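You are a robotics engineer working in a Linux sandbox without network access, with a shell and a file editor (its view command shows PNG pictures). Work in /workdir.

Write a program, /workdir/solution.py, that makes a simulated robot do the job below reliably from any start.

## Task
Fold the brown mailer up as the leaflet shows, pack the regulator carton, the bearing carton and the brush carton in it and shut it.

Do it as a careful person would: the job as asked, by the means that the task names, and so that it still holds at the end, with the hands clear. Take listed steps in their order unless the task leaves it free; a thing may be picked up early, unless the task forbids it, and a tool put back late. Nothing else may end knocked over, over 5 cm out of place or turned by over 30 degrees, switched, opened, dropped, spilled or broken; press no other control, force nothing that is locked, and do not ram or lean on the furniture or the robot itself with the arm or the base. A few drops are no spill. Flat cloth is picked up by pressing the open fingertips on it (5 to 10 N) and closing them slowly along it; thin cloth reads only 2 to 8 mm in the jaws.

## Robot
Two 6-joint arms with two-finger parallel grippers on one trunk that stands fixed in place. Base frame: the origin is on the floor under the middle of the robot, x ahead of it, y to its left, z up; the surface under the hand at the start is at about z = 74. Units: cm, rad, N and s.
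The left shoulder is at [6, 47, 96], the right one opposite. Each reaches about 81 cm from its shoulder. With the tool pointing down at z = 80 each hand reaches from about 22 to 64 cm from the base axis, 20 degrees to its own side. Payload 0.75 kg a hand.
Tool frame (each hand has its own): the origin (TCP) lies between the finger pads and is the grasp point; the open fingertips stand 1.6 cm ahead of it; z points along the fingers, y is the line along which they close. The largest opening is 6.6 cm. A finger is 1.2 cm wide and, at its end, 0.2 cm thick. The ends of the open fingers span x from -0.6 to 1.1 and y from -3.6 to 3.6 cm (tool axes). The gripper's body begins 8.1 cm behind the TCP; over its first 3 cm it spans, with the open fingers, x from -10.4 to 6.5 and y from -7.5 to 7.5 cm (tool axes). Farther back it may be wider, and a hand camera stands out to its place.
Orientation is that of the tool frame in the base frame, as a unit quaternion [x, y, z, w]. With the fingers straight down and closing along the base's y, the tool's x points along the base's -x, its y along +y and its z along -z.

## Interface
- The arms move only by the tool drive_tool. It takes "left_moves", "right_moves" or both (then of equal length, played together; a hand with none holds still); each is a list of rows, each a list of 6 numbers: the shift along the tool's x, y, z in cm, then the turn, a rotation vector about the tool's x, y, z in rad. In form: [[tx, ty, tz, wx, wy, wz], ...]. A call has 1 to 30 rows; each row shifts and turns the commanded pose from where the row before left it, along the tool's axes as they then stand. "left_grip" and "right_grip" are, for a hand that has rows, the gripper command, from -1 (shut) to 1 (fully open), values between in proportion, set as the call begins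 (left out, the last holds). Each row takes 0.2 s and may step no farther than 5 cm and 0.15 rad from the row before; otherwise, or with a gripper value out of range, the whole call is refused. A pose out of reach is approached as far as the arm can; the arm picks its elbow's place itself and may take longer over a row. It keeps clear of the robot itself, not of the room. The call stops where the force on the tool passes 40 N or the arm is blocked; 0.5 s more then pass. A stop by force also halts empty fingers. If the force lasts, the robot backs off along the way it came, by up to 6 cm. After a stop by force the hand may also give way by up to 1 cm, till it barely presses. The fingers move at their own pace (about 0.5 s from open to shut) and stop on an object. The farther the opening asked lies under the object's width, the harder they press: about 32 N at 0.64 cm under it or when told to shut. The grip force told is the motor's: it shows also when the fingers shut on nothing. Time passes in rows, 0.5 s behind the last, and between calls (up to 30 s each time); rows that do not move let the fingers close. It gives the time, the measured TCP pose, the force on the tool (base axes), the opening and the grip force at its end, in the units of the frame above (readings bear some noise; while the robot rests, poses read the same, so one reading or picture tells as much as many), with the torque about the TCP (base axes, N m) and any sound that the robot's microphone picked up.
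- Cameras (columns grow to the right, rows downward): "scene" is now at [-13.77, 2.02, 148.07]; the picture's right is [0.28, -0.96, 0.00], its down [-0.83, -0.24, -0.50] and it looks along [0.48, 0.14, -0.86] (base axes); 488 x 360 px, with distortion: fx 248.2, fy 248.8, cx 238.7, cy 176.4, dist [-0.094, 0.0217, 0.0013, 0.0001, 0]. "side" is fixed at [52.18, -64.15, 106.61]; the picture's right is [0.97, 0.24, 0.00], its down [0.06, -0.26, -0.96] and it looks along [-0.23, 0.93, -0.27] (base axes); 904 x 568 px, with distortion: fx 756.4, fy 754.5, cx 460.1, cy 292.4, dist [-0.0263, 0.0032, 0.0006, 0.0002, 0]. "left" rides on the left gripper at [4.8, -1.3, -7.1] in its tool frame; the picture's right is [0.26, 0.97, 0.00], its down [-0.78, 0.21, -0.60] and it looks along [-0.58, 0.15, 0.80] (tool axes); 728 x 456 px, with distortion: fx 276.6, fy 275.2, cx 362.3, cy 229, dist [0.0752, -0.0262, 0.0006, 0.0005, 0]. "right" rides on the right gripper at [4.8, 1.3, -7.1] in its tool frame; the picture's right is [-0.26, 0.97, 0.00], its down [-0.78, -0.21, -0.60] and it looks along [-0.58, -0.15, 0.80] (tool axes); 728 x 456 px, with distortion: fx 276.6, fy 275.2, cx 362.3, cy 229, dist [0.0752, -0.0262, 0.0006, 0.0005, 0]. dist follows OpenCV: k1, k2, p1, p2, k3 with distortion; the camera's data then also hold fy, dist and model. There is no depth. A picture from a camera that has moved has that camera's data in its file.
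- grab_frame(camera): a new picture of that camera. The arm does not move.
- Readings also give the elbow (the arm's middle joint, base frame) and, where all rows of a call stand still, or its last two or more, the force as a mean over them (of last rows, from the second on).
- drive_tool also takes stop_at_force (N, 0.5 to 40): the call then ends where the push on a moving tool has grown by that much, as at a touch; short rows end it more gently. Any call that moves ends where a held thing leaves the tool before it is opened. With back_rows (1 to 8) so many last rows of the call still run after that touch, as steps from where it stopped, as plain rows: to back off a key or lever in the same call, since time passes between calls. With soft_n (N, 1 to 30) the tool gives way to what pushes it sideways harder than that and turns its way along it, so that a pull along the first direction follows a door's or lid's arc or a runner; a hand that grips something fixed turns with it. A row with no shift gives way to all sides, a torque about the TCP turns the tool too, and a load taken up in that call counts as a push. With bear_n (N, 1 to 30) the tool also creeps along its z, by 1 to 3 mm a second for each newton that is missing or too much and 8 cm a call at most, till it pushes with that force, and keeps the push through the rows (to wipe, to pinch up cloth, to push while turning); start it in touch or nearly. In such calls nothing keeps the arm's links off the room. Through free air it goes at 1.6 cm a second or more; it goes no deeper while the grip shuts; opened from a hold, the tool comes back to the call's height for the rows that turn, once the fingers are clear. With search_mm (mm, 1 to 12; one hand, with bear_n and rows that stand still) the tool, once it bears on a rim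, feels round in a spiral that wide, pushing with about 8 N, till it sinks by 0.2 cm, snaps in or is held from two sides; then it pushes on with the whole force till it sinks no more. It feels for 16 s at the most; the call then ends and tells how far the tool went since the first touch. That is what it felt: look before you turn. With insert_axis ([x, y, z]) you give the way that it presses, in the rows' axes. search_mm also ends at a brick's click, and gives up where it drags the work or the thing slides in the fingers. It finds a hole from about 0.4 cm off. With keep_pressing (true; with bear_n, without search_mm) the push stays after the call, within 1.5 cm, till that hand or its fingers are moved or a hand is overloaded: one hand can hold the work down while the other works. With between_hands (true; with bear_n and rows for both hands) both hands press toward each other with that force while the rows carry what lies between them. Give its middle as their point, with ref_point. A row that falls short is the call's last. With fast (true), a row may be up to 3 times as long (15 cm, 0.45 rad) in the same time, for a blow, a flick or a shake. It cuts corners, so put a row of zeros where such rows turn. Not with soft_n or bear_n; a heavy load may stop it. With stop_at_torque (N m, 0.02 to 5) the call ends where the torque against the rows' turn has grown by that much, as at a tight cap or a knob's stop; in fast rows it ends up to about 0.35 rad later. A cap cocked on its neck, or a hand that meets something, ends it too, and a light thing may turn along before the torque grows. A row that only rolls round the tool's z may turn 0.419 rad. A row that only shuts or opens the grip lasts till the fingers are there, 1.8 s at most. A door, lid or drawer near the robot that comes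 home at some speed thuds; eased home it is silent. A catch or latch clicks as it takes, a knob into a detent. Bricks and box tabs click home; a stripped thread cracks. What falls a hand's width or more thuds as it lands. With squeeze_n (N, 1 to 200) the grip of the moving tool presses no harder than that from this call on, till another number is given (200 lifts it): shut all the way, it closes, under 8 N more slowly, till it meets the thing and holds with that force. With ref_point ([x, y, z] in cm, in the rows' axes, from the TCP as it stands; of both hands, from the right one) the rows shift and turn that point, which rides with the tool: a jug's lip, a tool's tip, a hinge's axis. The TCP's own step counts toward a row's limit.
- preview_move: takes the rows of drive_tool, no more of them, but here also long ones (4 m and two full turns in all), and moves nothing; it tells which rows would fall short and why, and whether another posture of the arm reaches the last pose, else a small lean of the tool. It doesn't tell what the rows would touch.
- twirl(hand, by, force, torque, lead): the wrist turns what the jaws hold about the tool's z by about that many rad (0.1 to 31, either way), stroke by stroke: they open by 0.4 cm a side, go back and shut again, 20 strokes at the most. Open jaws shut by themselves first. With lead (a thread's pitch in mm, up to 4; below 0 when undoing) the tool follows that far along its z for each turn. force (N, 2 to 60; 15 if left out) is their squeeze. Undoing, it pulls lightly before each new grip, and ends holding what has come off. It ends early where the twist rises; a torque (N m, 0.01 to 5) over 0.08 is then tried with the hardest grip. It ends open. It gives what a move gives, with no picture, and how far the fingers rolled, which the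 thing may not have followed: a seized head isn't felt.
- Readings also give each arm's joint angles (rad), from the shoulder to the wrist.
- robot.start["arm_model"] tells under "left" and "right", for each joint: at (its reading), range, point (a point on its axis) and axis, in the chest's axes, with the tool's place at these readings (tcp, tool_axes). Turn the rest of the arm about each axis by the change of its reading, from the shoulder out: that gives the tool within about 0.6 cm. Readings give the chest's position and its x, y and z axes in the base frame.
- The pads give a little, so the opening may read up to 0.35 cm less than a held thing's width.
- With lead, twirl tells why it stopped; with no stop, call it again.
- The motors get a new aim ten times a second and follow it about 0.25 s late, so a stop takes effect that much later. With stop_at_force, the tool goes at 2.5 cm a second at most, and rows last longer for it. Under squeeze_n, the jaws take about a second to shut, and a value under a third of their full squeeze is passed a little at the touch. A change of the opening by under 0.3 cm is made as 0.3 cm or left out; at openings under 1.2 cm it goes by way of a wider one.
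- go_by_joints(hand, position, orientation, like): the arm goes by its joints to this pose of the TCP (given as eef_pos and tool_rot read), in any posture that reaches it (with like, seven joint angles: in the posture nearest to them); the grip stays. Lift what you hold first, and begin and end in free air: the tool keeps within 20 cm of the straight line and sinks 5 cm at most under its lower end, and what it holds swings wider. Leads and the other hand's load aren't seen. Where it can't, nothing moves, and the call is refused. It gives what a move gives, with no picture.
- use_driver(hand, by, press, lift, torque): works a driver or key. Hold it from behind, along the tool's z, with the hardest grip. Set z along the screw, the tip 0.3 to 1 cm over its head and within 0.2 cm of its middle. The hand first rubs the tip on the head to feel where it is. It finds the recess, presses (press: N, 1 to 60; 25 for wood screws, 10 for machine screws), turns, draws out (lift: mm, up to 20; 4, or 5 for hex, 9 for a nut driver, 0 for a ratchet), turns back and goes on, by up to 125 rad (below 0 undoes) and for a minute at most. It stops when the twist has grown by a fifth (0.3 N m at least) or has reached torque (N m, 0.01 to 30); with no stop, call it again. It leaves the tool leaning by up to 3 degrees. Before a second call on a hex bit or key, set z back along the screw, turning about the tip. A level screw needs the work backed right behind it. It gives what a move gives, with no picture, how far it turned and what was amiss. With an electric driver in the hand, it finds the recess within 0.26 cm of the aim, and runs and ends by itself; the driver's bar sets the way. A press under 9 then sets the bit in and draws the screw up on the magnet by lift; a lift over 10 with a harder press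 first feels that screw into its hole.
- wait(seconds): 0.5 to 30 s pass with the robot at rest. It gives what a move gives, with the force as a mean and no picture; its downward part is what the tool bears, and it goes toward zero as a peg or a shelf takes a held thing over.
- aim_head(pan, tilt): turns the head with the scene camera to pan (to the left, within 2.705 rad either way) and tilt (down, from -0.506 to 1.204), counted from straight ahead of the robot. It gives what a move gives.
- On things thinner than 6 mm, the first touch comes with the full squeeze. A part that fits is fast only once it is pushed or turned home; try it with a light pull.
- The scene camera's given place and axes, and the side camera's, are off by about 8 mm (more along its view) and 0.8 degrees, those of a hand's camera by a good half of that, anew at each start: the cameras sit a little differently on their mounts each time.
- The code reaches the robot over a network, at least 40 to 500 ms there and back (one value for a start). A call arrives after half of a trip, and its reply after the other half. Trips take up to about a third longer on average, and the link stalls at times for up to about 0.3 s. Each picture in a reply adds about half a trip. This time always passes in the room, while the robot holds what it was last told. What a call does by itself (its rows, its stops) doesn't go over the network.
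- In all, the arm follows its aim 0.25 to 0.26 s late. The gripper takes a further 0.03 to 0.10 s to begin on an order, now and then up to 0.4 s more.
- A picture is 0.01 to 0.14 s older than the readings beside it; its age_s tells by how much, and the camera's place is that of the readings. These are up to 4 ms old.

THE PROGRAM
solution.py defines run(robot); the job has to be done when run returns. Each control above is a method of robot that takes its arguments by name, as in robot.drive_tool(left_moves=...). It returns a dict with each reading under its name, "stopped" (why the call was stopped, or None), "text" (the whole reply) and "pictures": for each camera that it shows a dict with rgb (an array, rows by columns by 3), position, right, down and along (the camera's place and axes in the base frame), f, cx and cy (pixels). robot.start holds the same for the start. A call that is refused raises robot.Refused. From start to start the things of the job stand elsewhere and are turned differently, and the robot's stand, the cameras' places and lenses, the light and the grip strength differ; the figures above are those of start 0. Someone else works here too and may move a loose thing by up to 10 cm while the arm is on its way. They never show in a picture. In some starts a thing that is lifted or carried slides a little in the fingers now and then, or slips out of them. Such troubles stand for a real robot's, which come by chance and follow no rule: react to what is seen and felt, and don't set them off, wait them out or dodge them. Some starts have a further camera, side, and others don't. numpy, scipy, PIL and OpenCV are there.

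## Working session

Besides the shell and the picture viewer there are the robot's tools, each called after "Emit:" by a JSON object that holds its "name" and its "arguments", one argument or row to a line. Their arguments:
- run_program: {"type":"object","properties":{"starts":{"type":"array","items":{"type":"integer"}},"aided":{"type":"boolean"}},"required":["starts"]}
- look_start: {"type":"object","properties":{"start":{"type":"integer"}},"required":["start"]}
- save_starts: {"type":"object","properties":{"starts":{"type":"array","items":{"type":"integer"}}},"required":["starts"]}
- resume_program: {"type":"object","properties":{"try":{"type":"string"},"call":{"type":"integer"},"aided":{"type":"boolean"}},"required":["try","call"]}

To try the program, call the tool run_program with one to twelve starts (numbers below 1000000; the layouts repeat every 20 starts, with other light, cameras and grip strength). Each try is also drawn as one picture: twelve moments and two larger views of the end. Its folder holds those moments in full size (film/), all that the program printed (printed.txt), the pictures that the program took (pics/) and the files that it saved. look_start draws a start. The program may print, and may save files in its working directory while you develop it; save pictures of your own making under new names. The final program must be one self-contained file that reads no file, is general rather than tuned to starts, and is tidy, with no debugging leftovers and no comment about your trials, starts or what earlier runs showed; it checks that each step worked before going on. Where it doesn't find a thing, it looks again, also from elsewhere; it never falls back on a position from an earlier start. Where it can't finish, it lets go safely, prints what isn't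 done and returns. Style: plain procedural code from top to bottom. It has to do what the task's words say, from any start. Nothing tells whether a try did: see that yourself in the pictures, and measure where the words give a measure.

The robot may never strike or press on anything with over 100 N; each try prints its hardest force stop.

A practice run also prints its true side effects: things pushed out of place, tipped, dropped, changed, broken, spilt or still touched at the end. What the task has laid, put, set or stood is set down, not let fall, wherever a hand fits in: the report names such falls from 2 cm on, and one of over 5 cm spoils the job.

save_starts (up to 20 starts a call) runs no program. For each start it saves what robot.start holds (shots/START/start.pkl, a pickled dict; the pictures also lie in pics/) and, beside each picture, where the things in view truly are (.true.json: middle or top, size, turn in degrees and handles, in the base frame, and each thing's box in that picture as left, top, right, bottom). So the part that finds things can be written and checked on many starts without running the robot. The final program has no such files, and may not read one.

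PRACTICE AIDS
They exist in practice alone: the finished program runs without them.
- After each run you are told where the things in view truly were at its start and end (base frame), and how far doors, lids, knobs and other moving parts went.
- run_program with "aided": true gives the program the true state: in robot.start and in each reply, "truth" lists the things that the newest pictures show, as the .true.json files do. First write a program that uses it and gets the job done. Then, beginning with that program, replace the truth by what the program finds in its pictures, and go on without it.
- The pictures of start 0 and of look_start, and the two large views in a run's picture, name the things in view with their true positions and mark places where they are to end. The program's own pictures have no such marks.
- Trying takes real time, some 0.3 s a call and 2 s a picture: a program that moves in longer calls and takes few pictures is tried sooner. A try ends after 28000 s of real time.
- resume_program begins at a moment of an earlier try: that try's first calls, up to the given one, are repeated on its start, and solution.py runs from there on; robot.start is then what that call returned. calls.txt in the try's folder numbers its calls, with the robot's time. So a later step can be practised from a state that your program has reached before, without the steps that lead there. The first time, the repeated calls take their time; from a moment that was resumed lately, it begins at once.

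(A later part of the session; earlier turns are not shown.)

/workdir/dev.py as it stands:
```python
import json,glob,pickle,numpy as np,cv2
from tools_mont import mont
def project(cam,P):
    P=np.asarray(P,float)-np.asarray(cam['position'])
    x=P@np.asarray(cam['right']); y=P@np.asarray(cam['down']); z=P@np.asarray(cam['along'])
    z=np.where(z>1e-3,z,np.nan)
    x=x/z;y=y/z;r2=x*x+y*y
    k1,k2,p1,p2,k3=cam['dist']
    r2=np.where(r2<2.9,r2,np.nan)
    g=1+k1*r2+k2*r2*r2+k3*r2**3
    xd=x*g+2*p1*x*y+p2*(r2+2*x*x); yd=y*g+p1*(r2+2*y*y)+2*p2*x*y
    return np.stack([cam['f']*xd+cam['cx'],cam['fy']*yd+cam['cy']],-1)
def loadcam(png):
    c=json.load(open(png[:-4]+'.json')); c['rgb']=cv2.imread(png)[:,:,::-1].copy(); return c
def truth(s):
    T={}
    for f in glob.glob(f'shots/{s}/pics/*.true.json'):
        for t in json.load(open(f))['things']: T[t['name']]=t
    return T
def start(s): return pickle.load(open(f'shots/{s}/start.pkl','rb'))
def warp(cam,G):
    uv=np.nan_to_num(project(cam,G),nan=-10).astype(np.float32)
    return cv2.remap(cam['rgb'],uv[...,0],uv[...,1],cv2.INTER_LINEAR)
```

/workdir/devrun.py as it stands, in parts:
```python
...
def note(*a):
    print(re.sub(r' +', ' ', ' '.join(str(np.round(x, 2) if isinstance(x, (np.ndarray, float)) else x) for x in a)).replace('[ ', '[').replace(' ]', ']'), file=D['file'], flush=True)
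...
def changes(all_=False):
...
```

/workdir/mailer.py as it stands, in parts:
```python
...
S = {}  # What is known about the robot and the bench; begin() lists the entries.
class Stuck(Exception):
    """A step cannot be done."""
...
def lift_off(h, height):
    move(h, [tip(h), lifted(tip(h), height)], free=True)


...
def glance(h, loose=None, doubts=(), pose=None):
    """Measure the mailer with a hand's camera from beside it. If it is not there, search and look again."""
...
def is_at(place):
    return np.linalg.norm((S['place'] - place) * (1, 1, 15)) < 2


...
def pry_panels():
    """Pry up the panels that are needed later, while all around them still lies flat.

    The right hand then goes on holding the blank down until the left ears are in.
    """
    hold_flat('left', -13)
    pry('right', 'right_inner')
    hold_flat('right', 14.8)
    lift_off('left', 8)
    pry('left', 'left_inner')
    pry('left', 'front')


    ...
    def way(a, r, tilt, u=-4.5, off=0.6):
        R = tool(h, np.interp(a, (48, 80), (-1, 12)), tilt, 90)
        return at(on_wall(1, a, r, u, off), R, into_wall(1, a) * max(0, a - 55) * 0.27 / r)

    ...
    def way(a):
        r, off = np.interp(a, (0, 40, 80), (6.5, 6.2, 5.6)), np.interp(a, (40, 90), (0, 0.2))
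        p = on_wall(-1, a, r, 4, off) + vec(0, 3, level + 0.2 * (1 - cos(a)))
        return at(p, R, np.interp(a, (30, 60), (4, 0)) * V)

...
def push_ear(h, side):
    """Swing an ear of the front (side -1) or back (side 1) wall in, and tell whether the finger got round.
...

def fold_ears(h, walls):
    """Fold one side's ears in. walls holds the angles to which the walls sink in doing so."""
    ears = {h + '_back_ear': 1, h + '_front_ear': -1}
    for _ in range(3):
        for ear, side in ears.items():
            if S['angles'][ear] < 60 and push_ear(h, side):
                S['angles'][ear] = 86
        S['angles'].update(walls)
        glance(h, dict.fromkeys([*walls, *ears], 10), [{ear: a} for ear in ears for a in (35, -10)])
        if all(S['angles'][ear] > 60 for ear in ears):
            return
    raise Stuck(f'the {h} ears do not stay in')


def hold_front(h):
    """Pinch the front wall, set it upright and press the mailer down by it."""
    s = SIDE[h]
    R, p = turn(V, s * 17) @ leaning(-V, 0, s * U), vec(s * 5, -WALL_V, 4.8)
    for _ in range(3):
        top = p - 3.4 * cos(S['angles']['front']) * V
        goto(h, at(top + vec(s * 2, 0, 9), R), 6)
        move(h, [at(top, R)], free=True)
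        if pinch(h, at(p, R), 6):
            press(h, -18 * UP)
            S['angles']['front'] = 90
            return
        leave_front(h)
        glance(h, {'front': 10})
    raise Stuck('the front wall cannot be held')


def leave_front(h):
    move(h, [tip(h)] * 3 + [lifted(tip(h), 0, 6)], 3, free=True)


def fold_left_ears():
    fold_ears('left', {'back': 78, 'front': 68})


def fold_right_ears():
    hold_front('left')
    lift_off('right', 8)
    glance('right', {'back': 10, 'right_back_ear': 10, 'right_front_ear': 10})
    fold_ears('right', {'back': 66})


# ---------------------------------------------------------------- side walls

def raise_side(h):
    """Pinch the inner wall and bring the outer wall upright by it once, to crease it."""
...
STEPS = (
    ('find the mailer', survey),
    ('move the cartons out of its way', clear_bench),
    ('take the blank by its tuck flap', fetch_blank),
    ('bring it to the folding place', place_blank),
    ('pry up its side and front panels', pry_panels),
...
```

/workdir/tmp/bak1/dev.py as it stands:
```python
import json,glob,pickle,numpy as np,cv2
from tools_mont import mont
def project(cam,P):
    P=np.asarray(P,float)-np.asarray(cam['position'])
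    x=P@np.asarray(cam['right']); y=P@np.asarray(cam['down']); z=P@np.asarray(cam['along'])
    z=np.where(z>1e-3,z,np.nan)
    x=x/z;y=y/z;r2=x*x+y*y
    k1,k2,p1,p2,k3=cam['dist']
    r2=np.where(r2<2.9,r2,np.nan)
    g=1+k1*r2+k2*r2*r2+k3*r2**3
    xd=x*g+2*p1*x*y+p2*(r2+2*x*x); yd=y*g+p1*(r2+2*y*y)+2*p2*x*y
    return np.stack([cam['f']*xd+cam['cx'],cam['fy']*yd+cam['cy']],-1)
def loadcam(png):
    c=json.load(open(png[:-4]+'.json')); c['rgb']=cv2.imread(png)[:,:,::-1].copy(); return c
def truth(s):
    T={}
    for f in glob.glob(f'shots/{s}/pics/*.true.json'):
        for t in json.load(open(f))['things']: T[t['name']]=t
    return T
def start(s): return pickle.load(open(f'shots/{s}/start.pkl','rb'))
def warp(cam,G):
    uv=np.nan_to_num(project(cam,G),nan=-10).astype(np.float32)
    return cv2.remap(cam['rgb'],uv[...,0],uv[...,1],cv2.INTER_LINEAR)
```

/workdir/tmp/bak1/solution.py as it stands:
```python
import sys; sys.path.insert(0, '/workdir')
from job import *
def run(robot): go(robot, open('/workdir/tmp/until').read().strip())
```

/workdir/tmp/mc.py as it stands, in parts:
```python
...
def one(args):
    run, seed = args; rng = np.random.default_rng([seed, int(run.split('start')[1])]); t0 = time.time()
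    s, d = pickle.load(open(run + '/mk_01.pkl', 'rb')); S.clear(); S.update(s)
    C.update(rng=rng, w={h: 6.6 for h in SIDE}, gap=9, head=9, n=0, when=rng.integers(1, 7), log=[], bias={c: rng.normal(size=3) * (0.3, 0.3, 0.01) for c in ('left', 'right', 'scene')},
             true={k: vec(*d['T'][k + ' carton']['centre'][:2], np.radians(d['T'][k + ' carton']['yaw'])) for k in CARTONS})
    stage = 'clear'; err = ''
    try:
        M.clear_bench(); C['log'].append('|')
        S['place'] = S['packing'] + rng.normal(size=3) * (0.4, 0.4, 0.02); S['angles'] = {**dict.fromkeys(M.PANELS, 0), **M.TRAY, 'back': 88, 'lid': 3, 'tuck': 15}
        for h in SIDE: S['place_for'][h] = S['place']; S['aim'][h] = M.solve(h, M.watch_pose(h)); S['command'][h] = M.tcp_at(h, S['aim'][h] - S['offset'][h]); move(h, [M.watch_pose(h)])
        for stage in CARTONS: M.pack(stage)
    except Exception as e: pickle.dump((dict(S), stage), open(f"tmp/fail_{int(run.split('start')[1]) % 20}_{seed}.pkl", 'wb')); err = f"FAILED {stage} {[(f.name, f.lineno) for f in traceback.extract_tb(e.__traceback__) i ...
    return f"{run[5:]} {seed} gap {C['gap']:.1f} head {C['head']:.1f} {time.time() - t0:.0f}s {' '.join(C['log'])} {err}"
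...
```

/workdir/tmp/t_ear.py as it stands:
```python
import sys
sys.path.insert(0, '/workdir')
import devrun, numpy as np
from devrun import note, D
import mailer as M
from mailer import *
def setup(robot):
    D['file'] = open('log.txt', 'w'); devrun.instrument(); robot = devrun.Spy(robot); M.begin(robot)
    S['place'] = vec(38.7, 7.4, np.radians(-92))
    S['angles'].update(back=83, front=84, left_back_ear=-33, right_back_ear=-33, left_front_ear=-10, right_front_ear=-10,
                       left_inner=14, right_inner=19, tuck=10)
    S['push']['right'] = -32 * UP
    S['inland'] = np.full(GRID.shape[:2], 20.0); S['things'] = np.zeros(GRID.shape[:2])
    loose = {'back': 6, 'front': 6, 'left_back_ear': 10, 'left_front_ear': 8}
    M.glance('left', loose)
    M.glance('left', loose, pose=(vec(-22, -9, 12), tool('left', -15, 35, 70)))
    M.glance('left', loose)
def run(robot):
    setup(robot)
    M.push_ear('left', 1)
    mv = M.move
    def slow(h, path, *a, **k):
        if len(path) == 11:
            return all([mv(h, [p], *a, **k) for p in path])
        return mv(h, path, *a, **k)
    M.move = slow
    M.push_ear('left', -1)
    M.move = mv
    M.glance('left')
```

```bash
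cd /workdir && cp old/mailer_088.py solution.py; cut -c1-200 runs/091*/log.txt
```

```text
1 glance:869 l [-21.2 -2.6 14.9] e [-0.2 -0.1 -0.1] F [0 0 -3] w 6.58 @38.7,7.4,74.1 -92/0 riw=20 rfe=-12 rbe=-33 liw=14 bw=83 fw=86 lfe=-12 
 view 1 glance:871 left wrong=0.0 [38.73 7.14 -91.19] back=84.0 front=84.7 left_back_ear=-35.2 left_front_ear=-12.1 err [0.03 -0.26 0.81] 
3 glance:869 l [-21.9 -9. 12.2] e [0.1 0. 0.2] F [0 4 -1] w 6.58 
 view 2 glance:871 left wrong=0.1 [38.88 7.22 -91.18] back=83.8 front=84.7 left_back_ear=-36.7 left_front_ear=-12.3 err [0.18 -0.18 0.82] 
5 glance:869 l [-21. -2.4 15.] e [0. 0.1 0.] F [-1 -4 0] w 6.58 
 view 3 glance:871 left wrong=0.0 [38.75 7.1 -90.89] back=83.6 front=84.7 left_back_ear=-34.8 left_front_ear=-12.1 err [0.05 -0.3 1.11] 
7 push_ear:1691 l [-18.3 10.7 8.4] e [0.2 -0.2 0.] F [0 -4 1] w 0.0 lbe=-33 
8 push_ear:1692 l [-11.2 10.2 2.7] e [-0.4 0. -0.7] F [0 5 -3] w 0.0 
9 push_ear:1695 l [-7.1 2.8 3.5] e [-0.1 0.3 0.1] F [-3 -2 2] w 0.0 bw=80 lbe=124 
10 push_ear:1696 l [-4.8 5.2 3.2] e [-0.1 0.3 -0.2] F [-4 -7 4] w 0.0 rwt=2 lbe=172 
11 push_ear:1697 l [-18.1 3.7 6.3] e [-0.1 -0.1 -0.1] F [0 -1 -2] w 0.0 lbe=89 
12 push_ear:1691 l [-19.7 -6.9 7.7] e [0.1 0.1 -0.2] F [1 4 -3] w 0.0 
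13 push_ear:1692 l [-12.1 -8.7 2.8] e [0. 0.3 -0.1] F [-1 -1 2] w 0.0 
14 push_ear:1695 l [-12.2 -8.1 2.8] e [0.1 0.2 -0.1] F [-1 -3 2] w 0.0 lfe=-6 
15 push_ear:1695 l [-12.4 -7.4 2.9] e [0.2 0.2 0.] F [-1 -2 3] w 0.0 lfe=-1 
16 push_ear:1695 l [-12.6 -6.6 3.] e [0.2 0.2 0.1] F [-1 -3 1] w 0.0 fw=88 lfe=4 
17 push_ear:1695 l [-12.7 -5.5 3.] e [0.2 0.2 0.1] F [-1 -3 2] w 0.0 fw=90 lfe=13 
18 push_ear:1695 l [-12.5 -4.5 3.] e [0. 0.1 0.1] F [-2 -4 3] w 0.0 fw=97 lfe=21 
19 push_ear:1695 l [-11.9 -3.9 2.9] e [0.1 -0.3 0.] F [-3 -8 4] w 0.0 @38.7,7.4,74.6 -92/3 row=2 fw=115 low=-9 
20 push_ear:1695 l [-11.8 -2.9 2.9] e [-0.5 -0.2 0.] F [-14 -13 11] w 0.0 @39.1,7.3,74.7 -93/4 fw=121 lfe=23 lwt=5 low=-12 
22 push_ear:1695 r [15. 0.7 0.7] e [0.2 0. 0.1] F [3 -3 7] w 0.0 @39.7,7.0,74.5 -95/3 fw=115 low=-9 stopped in row 3 (right hand): the force on the tool passed its limit at 42 N (the readings are from
22 push_ear:1695 l [-11.7 -2.1 2.8] e [-1.4 0.1 -0.1] F [-4 -4 6] w 0.0 stopped in row 3 (right hand): the force on the tool passed its limit at 42 N (the readings are from after the stop); the comman
23 push_ear:1695 l [-9.1 -2.2 2.8] e [0.1 -0.3 -0.1] F [-2 -2 3] w 0.0 @41.0,6.6,74.1 -100/0 row=-0 fw=99 lfe=9 lwt=1 low=0 
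24 push_ear:1695 l [-8.1 -2.4 2.9] e [0. -0.4 0.] F [-1 -3 2] w 0.0 @41.2,6.6,74.1 -101/0 
25 push_ear:1695 l [-6.8 -3. 2.9] e [0.2 -0.5 -0.] F [-1 -3 2] w 0.0 lfe=6 
26 push_ear:1697 l [-17.9 -4. 5.7] e [0.2 -0.2 -0.2] F [2 3 -3] w 0.0 @41.6,6.5,74.1 -102/0 bw=84 
27 glance:869 l [-21.3 -2.6 15.] e [-0.3 -0.1 -0.] F [0 1 -3] w 6.59 fw=86 
 view 4 glance:871 left wrong=5.3 [41.02 6.68 -101.41] err [-0.58 0.18 0.59] 
```

```bash
cd /workdir && python - <<'E'
s=open('mailer.py').read()
old=s[s.index("def fold_ears(h, walls):"):s.index("def hold_front(h):")]
new='''def fold_ears(h, back):
    """Fold one side's ears in, while the other hand keeps the front wall from giving way.

    back is the angle to which the back wall sinks in doing so. If the mailer has moved, it may have
    yielded in the ears' stead, and both are pushed again.
    """
    ears = todo = {h + '_back_ear': 1, h + '_front_ear': -1}
    loose = dict.fromkeys(['back', *ears], 10)
    glance(h, loose)
    for _ in range(3):
        before = S['place']
        for ear in todo:
            if push_ear(h, ears[ear]):
                S['angles'][ear] = 86
        S['angles']['back'] = back
        glance(h, loose, [{ear: a} for ear in ears for a in (35, -10)])
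        todo = [ear for ear in ears if S['angles'][ear] < 60 or not is_at(before)]
        if not todo:
            return
    raise Stuck(f'the {h} ears do not stay in')


'''
s=s.replace(old,new)
old=s[s.index("def fold_left_ears():"):s.index("# ---------------------------------------------------------------- side walls")]
new='''def fold_left_ears():
    lift_off('right', 8)
    glance('right', {'back': 6, 'front': 6, 'right_back_ear': 10, 'right_front_ear': 10})
    hold_front('right')
    fold_ears('left', 78)


def fold_right_ears():
    hold_front('left')
    leave_front('right')
    fold_ears('right', 66)


'''
s=s.replace(old,new)
s=s.replace("The right hand then goes on holding the blank down until the left ears are in.","The right hand then goes on holding the blank down until the front wall is up.")
open('mailer.py','w').write(s)
E
awk 'length>120' mailer.py | wc -l; grep -n "place_for" mailer.py
python - <<'E'
s=open('/workdir/tmp/t_ear.py').read()
s=s[:s.index("def run(robot):")]+'''def run(robot):
    setup(robot)
    try:
        for n in range(7, 11): M.STEPS[n][1](); note('MARK', n + 1, devrun.changes(True))
    except Exception as e:
        note('FAILED', repr(e))
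'''
open('/workdir/solution.py','w').write(s)
E
```

```text
0
880:    S['place_for'][h] = S['place']
1259:    before = S['place_for'][h]
1277:            S['place'], u = S['place_for'][h], SLOTS[kind][0] - SIDE[h] * UNDERREACH
2030:    S['place'] = S['place_for'][h]
2091:        place_for={},  # the mailer's place as each hand last saw it
```

Emit:
{"name": "resume_program", "arguments": {
  "try": "089_start219",
  "call": 198,
  "aided": true
}}

```text
start 219: the program ran to its end; ended at 755 s after 153 calls; force stops 2, the hardest at 47 N; side effects: mailer front is still touched; picture: runs/092_start219/film.png
truly, at the start (base frame, cm): brown mailer middle [33.3, 5.9, 74.1], turned -35.0 degrees; regulator carton middle [65.9, -15.4, 75.0], turned -49.0 degrees; brown mailer inside top [33.5, 6.2, 74.3], turned -35.0 degrees; bearing carton middle [50.4, -21.6, 74.8], turned 83.0 degrees; brush carton middle [57.6, -10.2, 74.8], turned -60.0 degrees; brown mailer left outer wall middle [23.2, 13.0, 74.1], turned to -0.0 degrees (shut 90.0, open 0.0); brown mailer left wall top middle [20.1, 15.2, 74.1], turned to 0.0 degrees (shut 90.0, open 0.0); brown mailer left back ear middle [29.4, 19.6, 74.1], turned to 0.0 degrees (shut 90.0, open 0.0); brown mailer right front ear middle [37.1, -7.8, 74.1], turned to -0.0 degrees (shut 90.0, open 0.0); brown mailer left front ear middle [19.1, 4.9, 74.1], turned to -0.0 degrees (shut 90.0, open 0.0); brown mailer back wall middle [38.5, 13.4, 74.1], turned to -0.0 degrees (shut 90.0, open 0.0); brown mailer left inner wall middle [17.1, 17.3, 74.1], turned to 0.0 degrees (shut 90.0, open 0.0); brown mailer front wall middle [28.0, -1.5, 74.1], turned to 0.0 degrees (shut 90.0, open 0.0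); brown mailer left lid wing middle [35.3, 26.6, 74.1], turned to 0.0 degrees (shut 90.0, open 0.0); brown mailer lid middle [43.7, 20.7, 74.1], turned to -0.0 degrees (shut 90.0, open 0.0); brown mailer right outer wall middle [43.3, -1.2, 74.1], turned to -0.0 degrees (shut 90.0, open 0.0)
truly, at the end (base frame, cm): brown mailer middle [38.9, 5.8, 74.2], turned -89.0 degrees; regulator carton middle [65.9, -15.4, 75.0], turned -49.0 degrees; brown mailer inside top [39.3, 5.8, 74.3], turned -89.0 degrees; bearing carton middle [50.4, -21.6, 74.8], turned 83.0 degrees; brush carton middle [57.6, -10.2, 74.8], turned -60.0 degrees; brown mailer right front ear middle [35.9, -2.7, 77.5], turned to 89.5 degrees (shut 90.0, open 0.0); brown mailer left wall top middle [38.8, 14.3, 81.1], turned to 81.4 degrees (shut 90.0, open 0.0); brown mailer front wall middle [33.2, 5.7, 77.6], turned to 89.4 degrees (shut 90.0, open 0.0); brown mailer right wall top middle [39.0, -2.7, 81.1], turned to 85.4 degrees (shut 90.0, open 0.0); brown mailer right inner wall middle [39.0, -2.3, 77.7], turned to 93.9 degrees (shut 90.0, open 0.0); brown mailer right outer wall middle [39.0, -3.0, 77.6], turned to 89.6 degrees (shut 90.0, open 0.0); brown mailer left front ear middle [35.6, 14.3, 77.5], turned to 89.5 degrees (shut 90.0, open 0.0); brown mailer left inner wall middle [38.8, 14.0, 77.8], turned to 97.9 degrees (shut 90.0, open 0.0); brown mailer left outer wall middle [38.8, 14.7, 77.6], turned to 89.7 degrees (shut 90.0, open 0.0); brown mailer left lid wing middle [44.4, 16.2, 86.6], turned to -0.5 degrees (shut 90.0, open 0.0); brown mailer right back ear middle [42.2, -2.6, 77.5], turned to 89.5 degrees (shut 90.0, open 0.0)
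truly, parts that move: brown mailer left outer wall turns from 90 (shut) to 0 (open) degrees: -0 at the start, -0 to 90.3 on the way, 89.7 at the end; brown mailer left wall top turns from 90 (shut) to 0 (open) degrees: 0 at the start, -3.1 to 93.3 on the way, 81.4 at the end; brown mailer left back ear turns from 90 (shut) to 0 (open) degrees: 0 at the start, -33.5 to 171.7 on the way, 89.5 at the end; brown mailer right front ear turns from 90 (shut) to 0 (open) degrees: -0 at the start, -12.4 to 156.9 on the way, 89.5 at the end; brown mailer left front ear turns from 90 (shut) to 0 (open) degrees: -0 at the start, -12.4 to 152.4 on the way, 89.5 at the end; brown mailer back wall turns from 90 (shut) to 0 (open) degrees: -0 at the start, -0 to 89.5 on the way, 89.5 at the end; brown mailer left inner wall turns from 90 (shut) to 0 (open) degrees: 0 at the start, 0 to 109.4 on the way, 97.9 at the end; brown mailer front wall turns from 90 (shut) to 0 (open) degrees: 0 at the start, 0 to 91.2 on the way, 89.4 at the end
```

```bash
cd /workdir && cp old/mailer_088.py solution.py; awk '1;/MARK 9/{exit}' runs/092*/log.txt | cut -c1-180; grep -E "MARK 1|FAILED|STOP|click" runs/092*/log.txt | cut -c1-220
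```

```text
1 glance:869 l [-21.1 -2.6 14.9] e [-0.1 -0.1 -0.1] F [0 0 -3] w 6.58 @38.7,7.4,74.1 -92/0 riw=20 rfe=-12 rbe=-33 liw=14 bw=83 fw=86 lfe=-12 
 view 1 glance:871 left wrong=0.0 [38.74 7.12 -91.18] back=83.7 front=84.6 left_back_ear=-35.1 left_front_ear=-12.1 err [0.04 -0.28 0.82] 
3 glance:869 l [-22. -8.9 12.1] e [-0. 0.1 0.1] F [0 4 -1] w 6.58 
 view 2 glance:871 left wrong=0.1 [38.86 7.25 -91.26] back=83.8 front=84.6 left_back_ear=-35.7 left_front_ear=-12.2 err [0.16 -0.15 0.74] 
5 glance:869 l [-21. -2.4 15.] e [0. 0.1 0.] F [-1 -4 0] w 6.58 
 view 3 glance:871 left wrong=0.0 [38.72 7.12 -91.02] back=83.9 front=84.7 left_back_ear=-35.1 left_front_ear=-12.1 err [0.02 -0.28 0.98] 
7 fold_left_ears:1745 r [14.7 0.7 0.7] e [-0. -0. -7.9] F [4 -3 7] w 0.0 stopped in row 3 (right hand): the force on the tool passed its limit at 47 N (the readings are from after 
8 glance:869 r [21.3 -2.7 14.6] e [0.3 -0.2 -0.4] F [-3 3 -2] w 6.59 @38.6,5.9,74.2 -90/0 
 view 4 glance:871 right wrong=0.1 [38.78 6.24 -90.54] back=82.9 front=85.0 right_back_ear=-35.0 right_front_ear=-12.9 err [0.18 0.34 -0.54] 
11 hold_front:1729 r [7. -5.7 13.8] e [0. 0.2 0.] F [4 -3 0] w 6.01 tf=11 
12 hold_front:1730 r [4.9 -5.7 4.9] e [-0.1 0.2 0.1] F [3 -2 1] w 6.01 
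13 hold_front:1731 r [4.9 -5.7 5.] e [-0.1 -0. 0.2] F [4 -3 1] w 0.22 fw=89 
14 hold_front:1732 r [4.9 -5.7 4.9] e [0. 0. -0.1] F [0 0 16] w 0.22 
15 glance:869 l [-21.1 -2.6 14.9] e [-0.1 -0.1 -0.1] F [1 4 -1] w 6.58 
 view 5 glance:871 left wrong=0.0 [38.7 5.86 -89.41] back=82.5 left_back_ear=-34.2 left_front_ear=-12.7 err [-0.1 -0.04 0.59] 
17 push_ear:1691 l [-18.3 10.9 8.8] e [0.2 0. 0.4] F [-1 -4 2] w 0.0 lbe=-33 
18 push_ear:1692 l [-11.2 10.4 2.8] e [-0.4 0.2 -0.6] F [1 5 -2] w 0.0 
19 push_ear:1695 l [-7.1 2.8 3.3] e [-0.1 0.3 -0.1] F [-3 -2 2] w 0.0 bw=80 lbe=120 
20 push_ear:1696 l [-5.2 5.5 3.3] e [-0.5 0.5 -0.1] F [-2 -5 2] w 0.0 lbe=172 
21 push_ear:1697 l [-18.3 3.8 6.1] e [-0.3 -0.1 -0.3] F [0 3 -3] w 0.0 lbe=88 
22 push_ear:1691 l [-19.9 -6.8 8.] e [0. 0.2 0.1] F [1 3 -3] w 0.0 
23 push_ear:1692 l [-12.3 -8.8 2.9] e [-0.1 0.2 0.] F [-1 -3 2] w 0.0 
24 push_ear:1695 l [-7. -2.4 2.8] e [0. 0.1 -0.1] F [-3 -2 3] w 0.0 lfe=124 
25 push_ear:1696 l [-5.5 -3.6 2.7] e [-0.8 1.2 -0.2] F [-5 5 -1] w 0.0 fw=87 lfe=152 
26 push_ear:1697 l [-18. -4. 6.] e [0.1 -0.2 0.1] F [1 2 -4] w 0.0 @38.8,5.9,74.2 -89/0 lfe=82 
27 glance:869 l [-21. -2.3 14.9] e [0. 0.2 -0.1] F [0 0 -3] w 6.58 
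 view 6 glance:871 left wrong=0.0 [38.54 6.21 -89.18] back=78.5 left_back_ear=86.0 left_front_ear=86.0 err [-0.26 0.31 -0.18] 
 doubts glance:871 [0.0, -5.5, 0.0, -2.6]
MARK 8 @38.8,5.9,74.2 -89/0 riw=19 rfe=-12 rbe=-32 liw=15 bw=79 fw=88 lfe=82 tf=11 lbe=88 
30 hold_front:1729 l [-7.1 -5.5 13.7] e [-0.1 0.2 -0.1] F [-2 -2 0] w 5.98 
31 hold_front:1730 l [-5. -5.7 5.] e [-0. -0. 0.2] F [-2 -2 1] w 5.98 
32 hold_front:1731 l [-4.9 -5.5 4.9] e [0.1 0.2 0.1] F [-5 -3 3] w 0.24 
33 hold_front:1732 l [-4.9 -5.5 4.9] e [-0. 0. -0.] F [0 0 15] w 0.24 
34 leave_front:1741 r [6.5 -5.9 9.9] e [0.1 -0.2 -0.7] F [-5 2 -2] w 3.02 
36 glance:869 r [20.8 -2.7 15.1] e [-0.2 -0.2 0.1] F [-2 5 -1] w 6.59 
 view 7 glance:871 right wrong=0.4 [38.6 6.12 -89.78] back=77.5 right_back_ear=-33.9 right_front_ear=-12.8 err [-0.2 0.22 -0.78] 
38 push_ear:1691 r [18.5 11. 8.7] e [-0. 0.1 0.3] F [1 -3 2] w 0.0 
39 push_ear:1692 r [11.3 10.9 3.3] e [0.5 0.7 -0.1] F [-1 5 -2] w 0.0 
40 push_ear:1695 r [7. 2.7 3.7] e [0. 0.1 0.3] F [3 -3 3] w 0.0 rbe=116 
41 push_ear:1696 r [5. 5.6 3.6] e [0.3 0.6 0.2] F [3 -4 3] w 0.0 rbe=156 bw=64 
42 push_ear:1697 r [18.2 3.5 6.3] e [0.1 -0.3 -0.1] F [-2 3 -2] w 0.0 rbe=80 
43 push_ear:1691 r [19.8 -6.8 8.] e [-0.1 0.2 0.1] F [-1 2 -2] w 0.0 
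44 push_ear:1692 r [12.1 -8.8 3.1] e [0. 0.2 0.2] F [2 -2 2] w 0.0 
45 push_ear:1695 r [6.7 -2.5 3.2] e [-0.3 -0.1 0.3] F [3 -3 2] w 0.0 rfe=131 
46 push_ear:1696 r [5.3 -3.4 3.2] e [0.6 1.4 0.3] F [3 3 4] w 0.0 rfe=157 
47 push_ear:1697 r [17.9 -4.1 5.8] e [-0.1 -0.3 -0.1] F [-2 2 -5] w 0.0 rfe=83 
48 glance:869 r [21. -2.4 14.8] e [0. 0.1 -0.2] F [0 1 -3] w 6.59 
 view 8 glance:871 right wrong=0.6 [38.59 5.85 -89.78] back=65.0 right_back_ear=86.0 right_front_ear=86.0 err [-0.11 -0.05 -0.78] 
 doubts glance:871 [-0.5, -6.5, 0.0, -2.5]
MARK 9 @38.7,5.9,74.2 -89/0 riw=19 rfe=83 rbe=80 liw=15 bw=66 fw=88 lfe=82 tf=11 lbe=88 
7 fold_left_ears:1745 r [14.7 0.7 0.7] e [-0. -0. -7.9] F [4 -3 7] w 0.0 stopped in row 3 (right hand): the force on the tool passed its limit at 47 N (the readings are from after the stop); the commande STOP
106 iron:1816 r [6.1 -1. 8.1] e [0. -0.2 -0.7] F [0 0 1] w 0.0 STOP
MARK 10 @38.6,5.8,74.2 -90/0 rwt=86 row=90 riw=94 rfe=90 rbe=90 liw=15 bw=89 fw=89 lfe=82 tf=11 lbe=88 
151 roll_side:1846 l [-8.8 -2.4 0.6] e [-0.4 0. -0.3] F [-2 -1 10] w 0.9 liw=99 lwt=82 heard: click, click
MARK 11 @38.9,5.8,74.2 -89/0 rwt=85 row=90 riw=94 rfe=90 rbe=90 liw=98 bw=90 fw=89 lfe=90 lwt=81 low=90 tf=11 lbe=90 
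```

```bash
cd /workdir && awk '/MARK 9/,/MARK 10/' runs/092*/log.txt | cut -c1-200 | tail -32; sed -n 96,112p runs/092*/calls.txt | tr '\n' ';'
```

```text
79 roll_side:1833 r [6.8 -2.5 5.6] e [0. 0.1 -0.] F [4 -2 2] w 6.57 rwt=65 row=77 riw=45 rfe=88 rbe=89 
80 roll_side:1835 r [6.4 -2.4 5.2] e [-0. 0.1 -0.] F [5 -3 1] w 5.66 row=85 
81 roll_side:1835 r [6.6 -2.4 3.4] e [-0. 0.1 0.] F [5 -3 1] w 4.77 rwt=76 row=87 riw=57 
82 roll_side:1835 r [6.8 -2.5 2.4] e [-0.2 0. 0.1] F [4 -3 2] w 3.98 rwt=81 row=90 riw=66 
83 roll_side:1835 r [7.2 -2.3 1.8] e [-0.2 0.1 0.2] F [4 -3 2] w 3.21 rwt=86 riw=71 
84 roll_side:1841 r [8.3 -2.4 2.] e [-0.1 -0. -0.5] F [-8 4 -4] w 0.83 rwt=70 riw=110 
85 roll_side:1842 r [8.3 -2.5 2.] e [-0.1 -0. -0.5] F [-8 4 -4] w 0.83 
86 roll_side:1843 r [8.3 -2.5 2.] e [-0.1 -0.1 -0.5] F [-6 5 -5] w 0.88 
87 roll_side:1846 r [8.3 -2.5 1.8] e [-0.1 -0.1 -0.1] F [1 -2 11] w 0.9 @38.6,5.8,74.1 -91/0 rwt=77 riw=103 
88 roll_side:1846 r [8.3 -2.4 1.4] e [-0.1 0. -0.1] F [0 -1 12] w 0.92 @38.6,5.8,74.1 -90/0 
89 roll_side:1846 r [8.3 -2.4 1.] e [-0.1 0. 0.] F [0 0 12] w 0.92 
90 roll_side:1847 r [8.7 -2.6 1.6] e [0.3 -0.2 -0.6] F [-4 3 -2] w 3.5 riw=100 
91 roll_side:1848 r [8.3 -2.4 9.3] e [-0.1 -0.2 -0.7] F [-6 5 -2] w 3.5 
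92 glance:869 r [20.9 -2.6 15.2] e [-0.1 -0.1 0.2] F [-3 5 -2] w 6.59 
 view 11 glance:871 right wrong=1.8 [38.49 5.93 -91.17] back=81.5 right_outer=81.0 right_top=45.0 right_inner=45.0 err [-0.11 0.13 -1.17] 
 doubts glance:871 [-12.0, 0.0]
94 right_back:1791 r [24.3 4.1 22.2] e [0.3 0.1 0.2] F [1 0 -3] w 0.0 
95 right_back:1792 r [15. 18.6 16.1] e [-0. -0.1 0.1] F [1 -5 2] w 0.0 
96 right_back:1793 r [5. 9.1 19.5] e [-0. -0. -0.9] F [-4 6 -2] w 0.0 
97 right_back:1794 r [5.1 6.3 19.7] e [0.1 0.2 -0.9] F [-3 5 -2] w 0.0 bw=89 
98 right_back:1795 r [15.1 13.2 18.4] e [0.1 0. -0.8] F [-2 6 -2] w 0.0 
99 right_back:1796 r [24.2 1.9 22.3] e [0.2 -0.1 0.3] F [-1 4 -2] w 0.0 
100 glance:869 r [20.8 -2.4 15.2] e [-0.2 0.1 0.2] F [0 0 2] w 6.59 
 view 12 glance:871 right wrong=2.1 [38.46 5.84 -90.42] back=85.6 right_outer=87.0 right_top=45.0 right_inner=45.0 err [-0.14 0.04 -0.42] 
 doubts glance:871 [-16.2, -0.0]
102 iron:1813 r [21.1 -0.7 13.9] e [-0.1 0.1 0.1] F [0 1 2] w 0.0 
103 iron:1814 r [6.7 -0.8 10.5] e [-0.1 -0. -0.] F [2 -1 2] w 0.0 
104 iron:1816 r [6.3 -1.1 8.9] e [0. -0.3 -0.7] F [2 -3 2] w 0.0 
106 iron:1816 l [-5.1 -5.5 4.9] e [0. -0. -0.1] F [2 1 16] w 0.24 rwt=86 riw=94 
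106 iron:1816 r [6.1 -1. 8.1] e [0. -0.2 -0.7] F [0 0 1] w 0.0 STOP
107 iron:1818 r [21.1 -1.3 14.4] e [-0. -0.5 -0.3] F [-2 3 -2] w 0.0 
MARK 10 @38.6,5.8,74.2 -90/0 rwt=86 row=90 riw=94 rfe=90 rbe=90 liw=15 bw=89 fw=89 lfe=82 tf=11 lbe=88 
96 199.4 s drive_tool;97 200.8 s drive_tool;98 202.0 s drive_tool;99 202.8 s drive_tool;100 204.1 s drive_tool;101 205.2 s drive_tool;102 206.1 s drive_tool;103 207.0 s drive_tool;104 207.9 s drive_tool;105 208.8 s drive_tool;106 214.8 s drive_tool;107 218.4 s drive_tool;108 221.5 s drive_tool;109 226.6 s drive_tool;110 226.8 s grab_frame;111 228.2 s drive_tool;112 228.4 s grab_frame;
```

```bash
cd /workdir && cp mailer.py old/mailer_093.py && cp mailer.py solution.py && (for n in 0 9 19; do timeout 200 python dry2.py $n 2>&1 | tail -3 | cut -c1-200 & done; wait); python -m pyflakes mailer.py 2>&1 | head; cmp mailer.py solution.py
```

```text
   7 push_ear<fold_ears l:table=0.4
   8 push_ear<fold_ears r:table=0.4
time 780 calls 301 pics 45
   14 pack<<lambda> rb:tuck=0.1
   17 dip_lid<shut_lid r:table=-0.1
time 1093 calls 428 pics 63
   14 pack<<lambda> lb:tuck=0.0
   17 dip_lid<shut_lid r:table=-0.1
time 1180 calls 469 pics 68
python3.13: No module named pyflakes
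```

Emit:
{"name": "run_program", "arguments": {
  "starts": [319,339,304,300,308,314,301,303,306,310,316,317]
}}

```text
start 319: the program ran to its end; ended at 1079 s after 517 calls; force stops 0; side effects: none; picture: runs/093_start319/film.png
truly, at the start (base frame, cm): brown mailer middle [33.2, 5.9, 74.1], turned -35.0 degrees; regulator carton middle [65.9, -15.4, 75.0], turned -49.0 degrees; brown mailer inside top [33.5, 6.3, 74.3], turned -35.0 degrees; bearing carton middle [50.4, -21.6, 74.8], turned 83.0 degrees; brush carton middle [57.7, -10.1, 74.8], turned -60.0 degrees; brown mailer right front ear middle [37.1, -7.7, 74.1], turned to -0.0 degrees (shut 90.0, open 0.0); brown mailer right inner wall middle [49.4, -5.5, 74.1], turned to 0.0 degrees (shut 90.0, open 0.0); large heat sink middle [65.4, -31.2, 75.4], turned -39.0 degrees; brown mailer right wall top middle [46.4, -3.3, 74.1], turned to 0.0 degrees (shut 90.0, open 0.0); brown mailer left outer wall middle [23.2, 13.0, 74.1], turned to -0.0 degrees (shut 90.0, open 0.0); brown mailer front wall middle [28.0, -1.5, 74.1], turned to 0.0 degrees (shut 90.0, open 0.0); brown mailer left front ear middle [19.1, 4.9, 74.1], turned to -0.0 degrees (shut 90.0, open 0.0); brown mailer right outer wall middle [43.3, -1.2, 74.1], turned to -0.0 degrees (shut 90.0, open 0.0); brown mailer left wall top middle [20.1, 15.2, 74.1], turned to 0.0 degrees (shut 90.0, open 0.0); brown mailer back wall middle [38.5, 13.4, 74.1], turned to -0.0 degrees (shut 90.0, open 0.0); brown mailer left back ear middle [29.4, 19.6, 74.1], turned to 0.0 degrees (shut 90.0, open 0.0)
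truly, at the end (base frame, cm): brown mailer middle [34.3, 2.0, 74.1], turned -89.0 degrees; regulator carton middle [34.3, 4.7, 75.3], turned 2.0 degrees; brown mailer inside top [34.7, 2.0, 74.3], turned -89.0 degrees; bearing carton middle [33.1, 5.4, 77.1], turned 1.0 degrees; brush carton middle [33.1, -1.6, 75.1], turned -171.0 degrees; brown mailer left wall top middle [34.2, 10.5, 81.1], turned to 80.4 degrees (shut 90.0, open 0.0); brown mailer right wall top middle [34.3, -6.6, 81.1], turned to 79.4 degrees (shut 90.0, open 0.0); brown mailer left outer wall middle [34.2, 10.8, 77.6], turned to 89.7 degrees (shut 90.0, open 0.0); brown mailer left front ear middle [31.0, 10.4, 77.5], turned to 89.5 degrees (shut 90.0, open 0.0); brown mailer left inner wall middle [34.2, 10.1, 77.8], turned to 98.9 degrees (shut 90.0, open 0.0); brown mailer left lid wing middle [34.4, 9.6, 78.3], turned to 90.9 degrees (shut 90.0, open 0.0); brown mailer right outer wall middle [34.3, -6.9, 77.6], turned to 89.7 degrees (shut 90.0, open 0.0); brown mailer right front ear middle [31.2, -6.6, 77.5], turned to 89.5 degrees (shut 90.0, open 0.0); brown mailer left back ear middle [37.2, 10.5, 77.4], turned to 89.5 degrees (shut 90.0, open 0.0); brown mailer right inner wall middle [34.3, -6.2, 77.8], turned to 99.9 degrees (shut 90.0, open 0.0); brown mailer right lid wing middle [34.5, -5.7, 78.3], turned to 91.3 degrees (shut 90.0, open 0.0)
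truly, parts that move: brown mailer right front ear turns from 90 (shut) to 0 (open) degrees: -0 at the start, -22.5 to 159.1 on the way, 89.5 at the end; brown mailer right inner wall turns from 90 (shut) to 0 (open) degrees: 0 at the start, 0 to 109.8 on the way, 99.9 at the end; brown mailer right wall top turns from 90 (shut) to 0 (open) degrees: 0 at the start, -3.2 to 91.8 on the way, 79.4 at the end; brown mailer left outer wall turns from 90 (shut) to 0 (open) degrees: -0 at the start, -0.1 to 90.4 on the way, 89.7 at the end; brown mailer front wall turns from 90 (shut) to 0 (open) degrees: 0 at the start, 0 to 147.5 on the way, 89.3 at the end; brown mailer left front ear turns from 90 (shut) to 0 (open) degrees: -0 at the start, -22.5 to 151.5 on the way, 89.5 at the end; brown mailer right outer wall turns from 90 (shut) to 0 (open) degrees: -0 at the start, -2 to 90.4 on the way, 89.7 at the end; brown mailer left wall top turns from 90 (shut) to 0 (open) degrees: 0 at the start, -3.1 to 94.4 on the way, 80.4 at the end
The mailer is folded, packed and shut.

start 339: the program ran to its end; ended at 1054 s after 483 calls; force stops 0; side effects: none; picture: runs/093_start339/film.png
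truly, at the start (base frame, cm): brown mailer middle [33.2, 5.9, 74.1], turned -35.0 degrees; regulator carton middle [65.9, -15.4, 75.0], turned -49.0 degrees; brown mailer inside top [33.5, 6.3, 74.3], turned -35.0 degrees; bearing carton middle [50.4, -21.6, 74.8], turned 83.0 degrees; brush carton middle [57.7, -10.1, 74.8], turned -60.0 degrees; brown mailer back wall middle [38.5, 13.4, 74.1], turned to -0.0 degrees (shut 90.0, open 0.0); brown mailer right back ear middle [47.4, 6.9, 74.1], turned to 0.0 degrees (shut 90.0, open 0.0); brown mailer lid middle [43.7, 20.7, 74.1], turned to -0.0 degrees (shut 90.0, open 0.0); brown mailer right lid wing middle [52.0, 14.7, 74.1], turned to 0.0 degrees (shut 90.0, open 0.0); brown mailer left back ear middle [29.4, 19.6, 74.1], turned to 0.0 degrees (shut 90.0, open 0.0); brown mailer right outer wall middle [43.3, -1.2, 74.1], turned to -0.0 degrees (shut 90.0, open 0.0); brown mailer left lid wing middle [35.3, 26.6, 74.1], turned to 0.0 degrees (shut 90.0, open 0.0); brown mailer right wall top middle [46.4, -3.3, 74.1], turned to 0.0 degrees (shut 90.0, open 0.0); brown mailer left outer wall middle [23.2, 13.0, 74.1], turned to -0.0 degrees (shut 90.0, open 0.0); brown mailer tuck flap middle [48.6, 27.7, 74.1], turned to -0.0 degrees (shut 90.0, open 0.0); brown mailer front wall middle [28.0, -1.5, 74.1], turned to 0.0 degrees (shut 90.0, open 0.0)
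truly, at the end (base frame, cm): brown mailer middle [34.2, 2.1, 74.1], turned -89.0 degrees; regulator carton middle [34.2, 4.9, 75.3], turned 3.0 degrees; brown mailer inside top [34.6, 2.1, 74.3], turned -89.0 degrees; bearing carton middle [32.8, 5.5, 77.1], turned 1.0 degrees; brush carton middle [33.4, -1.5, 75.1], turned -176.0 degrees; brown mailer left wall top middle [34.1, 10.6, 81.1], turned to 80.0 degrees (shut 90.0, open 0.0); brown mailer right wall top middle [34.3, -6.4, 81.1], turned to 80.6 degrees (shut 90.0, open 0.0); brown mailer right outer wall middle [34.3, -6.8, 77.6], turned to 89.7 degrees (shut 90.0, open 0.0); brown mailer left outer wall middle [34.0, 10.9, 77.6], turned to 89.7 degrees (shut 90.0, open 0.0); brown mailer right front ear middle [31.1, -6.5, 77.5], turned to 89.5 degrees (shut 90.0, open 0.0); brown mailer left front ear middle [30.9, 10.6, 77.5], turned to 89.5 degrees (shut 90.0, open 0.0); brown mailer right inner wall middle [34.3, -6.0, 77.8], turned to 98.7 degrees (shut 90.0, open 0.0); brown mailer right lid wing middle [34.5, -5.6, 78.3], turned to 89.5 degrees (shut 90.0, open 0.0); brown mailer left inner wall middle [34.1, 10.2, 77.8], turned to 99.3 degrees (shut 90.0, open 0.0); brown mailer left lid wing middle [34.2, 9.7, 78.3], turned to 91.5 degrees (shut 90.0, open 0.0); brown mailer left back ear middle [37.1, 10.6, 77.4], turned to 89.5 degrees (shut 90.0, open 0.0)
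truly, parts that move: brown mailer back wall turns from 90 (shut) to 0 (open) degrees: -0 at the start, -0.1 to 158 on the way, 90.1 at the end; brown mailer right back ear turns from 90 (shut) to 0 (open) degrees: 0 at the start, -58.5 to 159.6 on the way, 89.5 at the end; brown mailer lid turns from 90 (shut) to 0 (open) degrees: -0 at the start, -0.8 to 91.5 on the way, 91.5 at the end; brown mailer right lid wing turns from 90 (shut) to 0 (open) degrees: 0 at the start, -0.5 to 171.3 on the way, 89.5 at the end; brown mailer left back ear turns from 90 (shut) to 0 (open) degrees: 0 at the start, -58.5 to 172 on the way, 89.5 at the end; brown mailer right outer wall turns from 90 (shut) to 0 (open) degrees: -0 at the start, -1.6 to 90.4 on the way, 89.7 at the end; brown mailer left lid wing turns from 90 (shut) to 0 (open) degrees: 0 at the start, -17.6 to 172 on the way, 91.5 at the end; brown mailer right wall top turns from 90 (shut) to 0 (open) degrees: 0 at the start, -3.2 to 95.7 on the way, 80.6 at the end
The mailer is folded, packed and shut.

start 304: the program ran to its end; ended at 1192 s after 578 calls; force stops 0; side effects: none; picture: runs/093_start304/film.png
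truly, at the start (base frame, cm): brown mailer middle [34.0, 11.1, 74.1], turned -37.0 degrees; regulator carton middle [57.8, -4.1, 75.0], turned 32.0 degrees; brown mailer inside top [34.3, 11.4, 74.3], turned -37.0 degrees; bearing carton middle [66.3, 16.4, 74.8], turned 69.0 degrees; brush carton middle [62.5, 7.0, 74.8], turned 99.0 degrees; brown mailer right front ear middle [37.5, -2.7, 74.1], turned to -0.0 degrees (shut 90.0, open 0.0); brown mailer front wall middle [28.6, 3.8, 74.1], turned to -0.0 degrees (shut 90.0, open 0.0); brown mailer right outer wall middle [43.9, 3.7, 74.1], turned to -0.0 degrees (shut 90.0, open 0.0); brown mailer right wall top middle [46.9, 1.4, 74.1], turned to 0.0 degrees (shut 90.0, open 0.0); brown mailer right inner wall middle [49.9, -0.8, 74.1], turned to 0.0 degrees (shut 90.0, open 0.0); brown mailer left back ear middle [30.5, 24.8, 74.1], turned to 0.0 degrees (shut 90.0, open 0.0); brown mailer back wall middle [39.5, 18.4, 74.1], turned to -0.0 degrees (shut 90.0, open 0.0); brown mailer left lid wing middle [36.6, 31.6, 74.1], turned to 0.0 degrees (shut 90.0, open 0.0); brown mailer lid middle [44.8, 25.5, 74.1], turned to -0.0 degrees (shut 90.0, open 0.0); brown mailer left outer wall middle [24.2, 18.4, 74.1], turned to -0.0 degrees (shut 90.0, open 0.0); brown mailer left wall top middle [21.1, 20.7, 74.1], turned to 0.0 degrees (shut 90.0, open 0.0)
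truly, at the end (base frame, cm): brown mailer middle [37.4, 1.7, 74.1], turned -88.0 degrees; regulator carton middle [37.4, 4.6, 75.3], turned 5.0 degrees; brown mailer inside top [37.8, 1.7, 74.3], turned -88.0 degrees; bearing carton middle [37.0, 5.3, 77.1], turned -85.0 degrees; brush carton middle [37.0, -2.1, 75.1], turned -175.0 degrees; brown mailer left wall top middle [37.1, 10.2, 81.1], turned to 81.8 degrees (shut 90.0, open 0.0); brown mailer right wall top middle [37.8, -6.8, 81.1], turned to 80.3 degrees (shut 90.0, open 0.0); brown mailer left outer wall middle [37.1, 10.6, 77.6], turned to 89.7 degrees (shut 90.0, open 0.0); brown mailer right front ear middle [34.6, -6.9, 77.5], turned to 89.5 degrees (shut 90.0, open 0.0); brown mailer left front ear middle [33.9, 10.1, 77.5], turned to 89.5 degrees (shut 90.0, open 0.0); brown mailer right outer wall middle [37.8, -7.1, 77.6], turned to 89.7 degrees (shut 90.0, open 0.0); brown mailer left lid wing middle [37.3, 9.5, 78.3], turned to 89.2 degrees (shut 90.0, open 0.0); brown mailer left inner wall middle [37.1, 9.9, 77.8], turned to 97.5 degrees (shut 90.0, open 0.0); brown mailer right inner wall middle [37.8, -6.4, 77.8], turned to 99.0 degrees (shut 90.0, open 0.0); brown mailer right lid wing middle [37.9, -5.9, 78.3], turned to 91.7 degrees (shut 90.0, open 0.0); brown mailer left back ear middle [40.2, 10.4, 77.4], turned to 89.5 degrees (shut 90.0, open 0.0)
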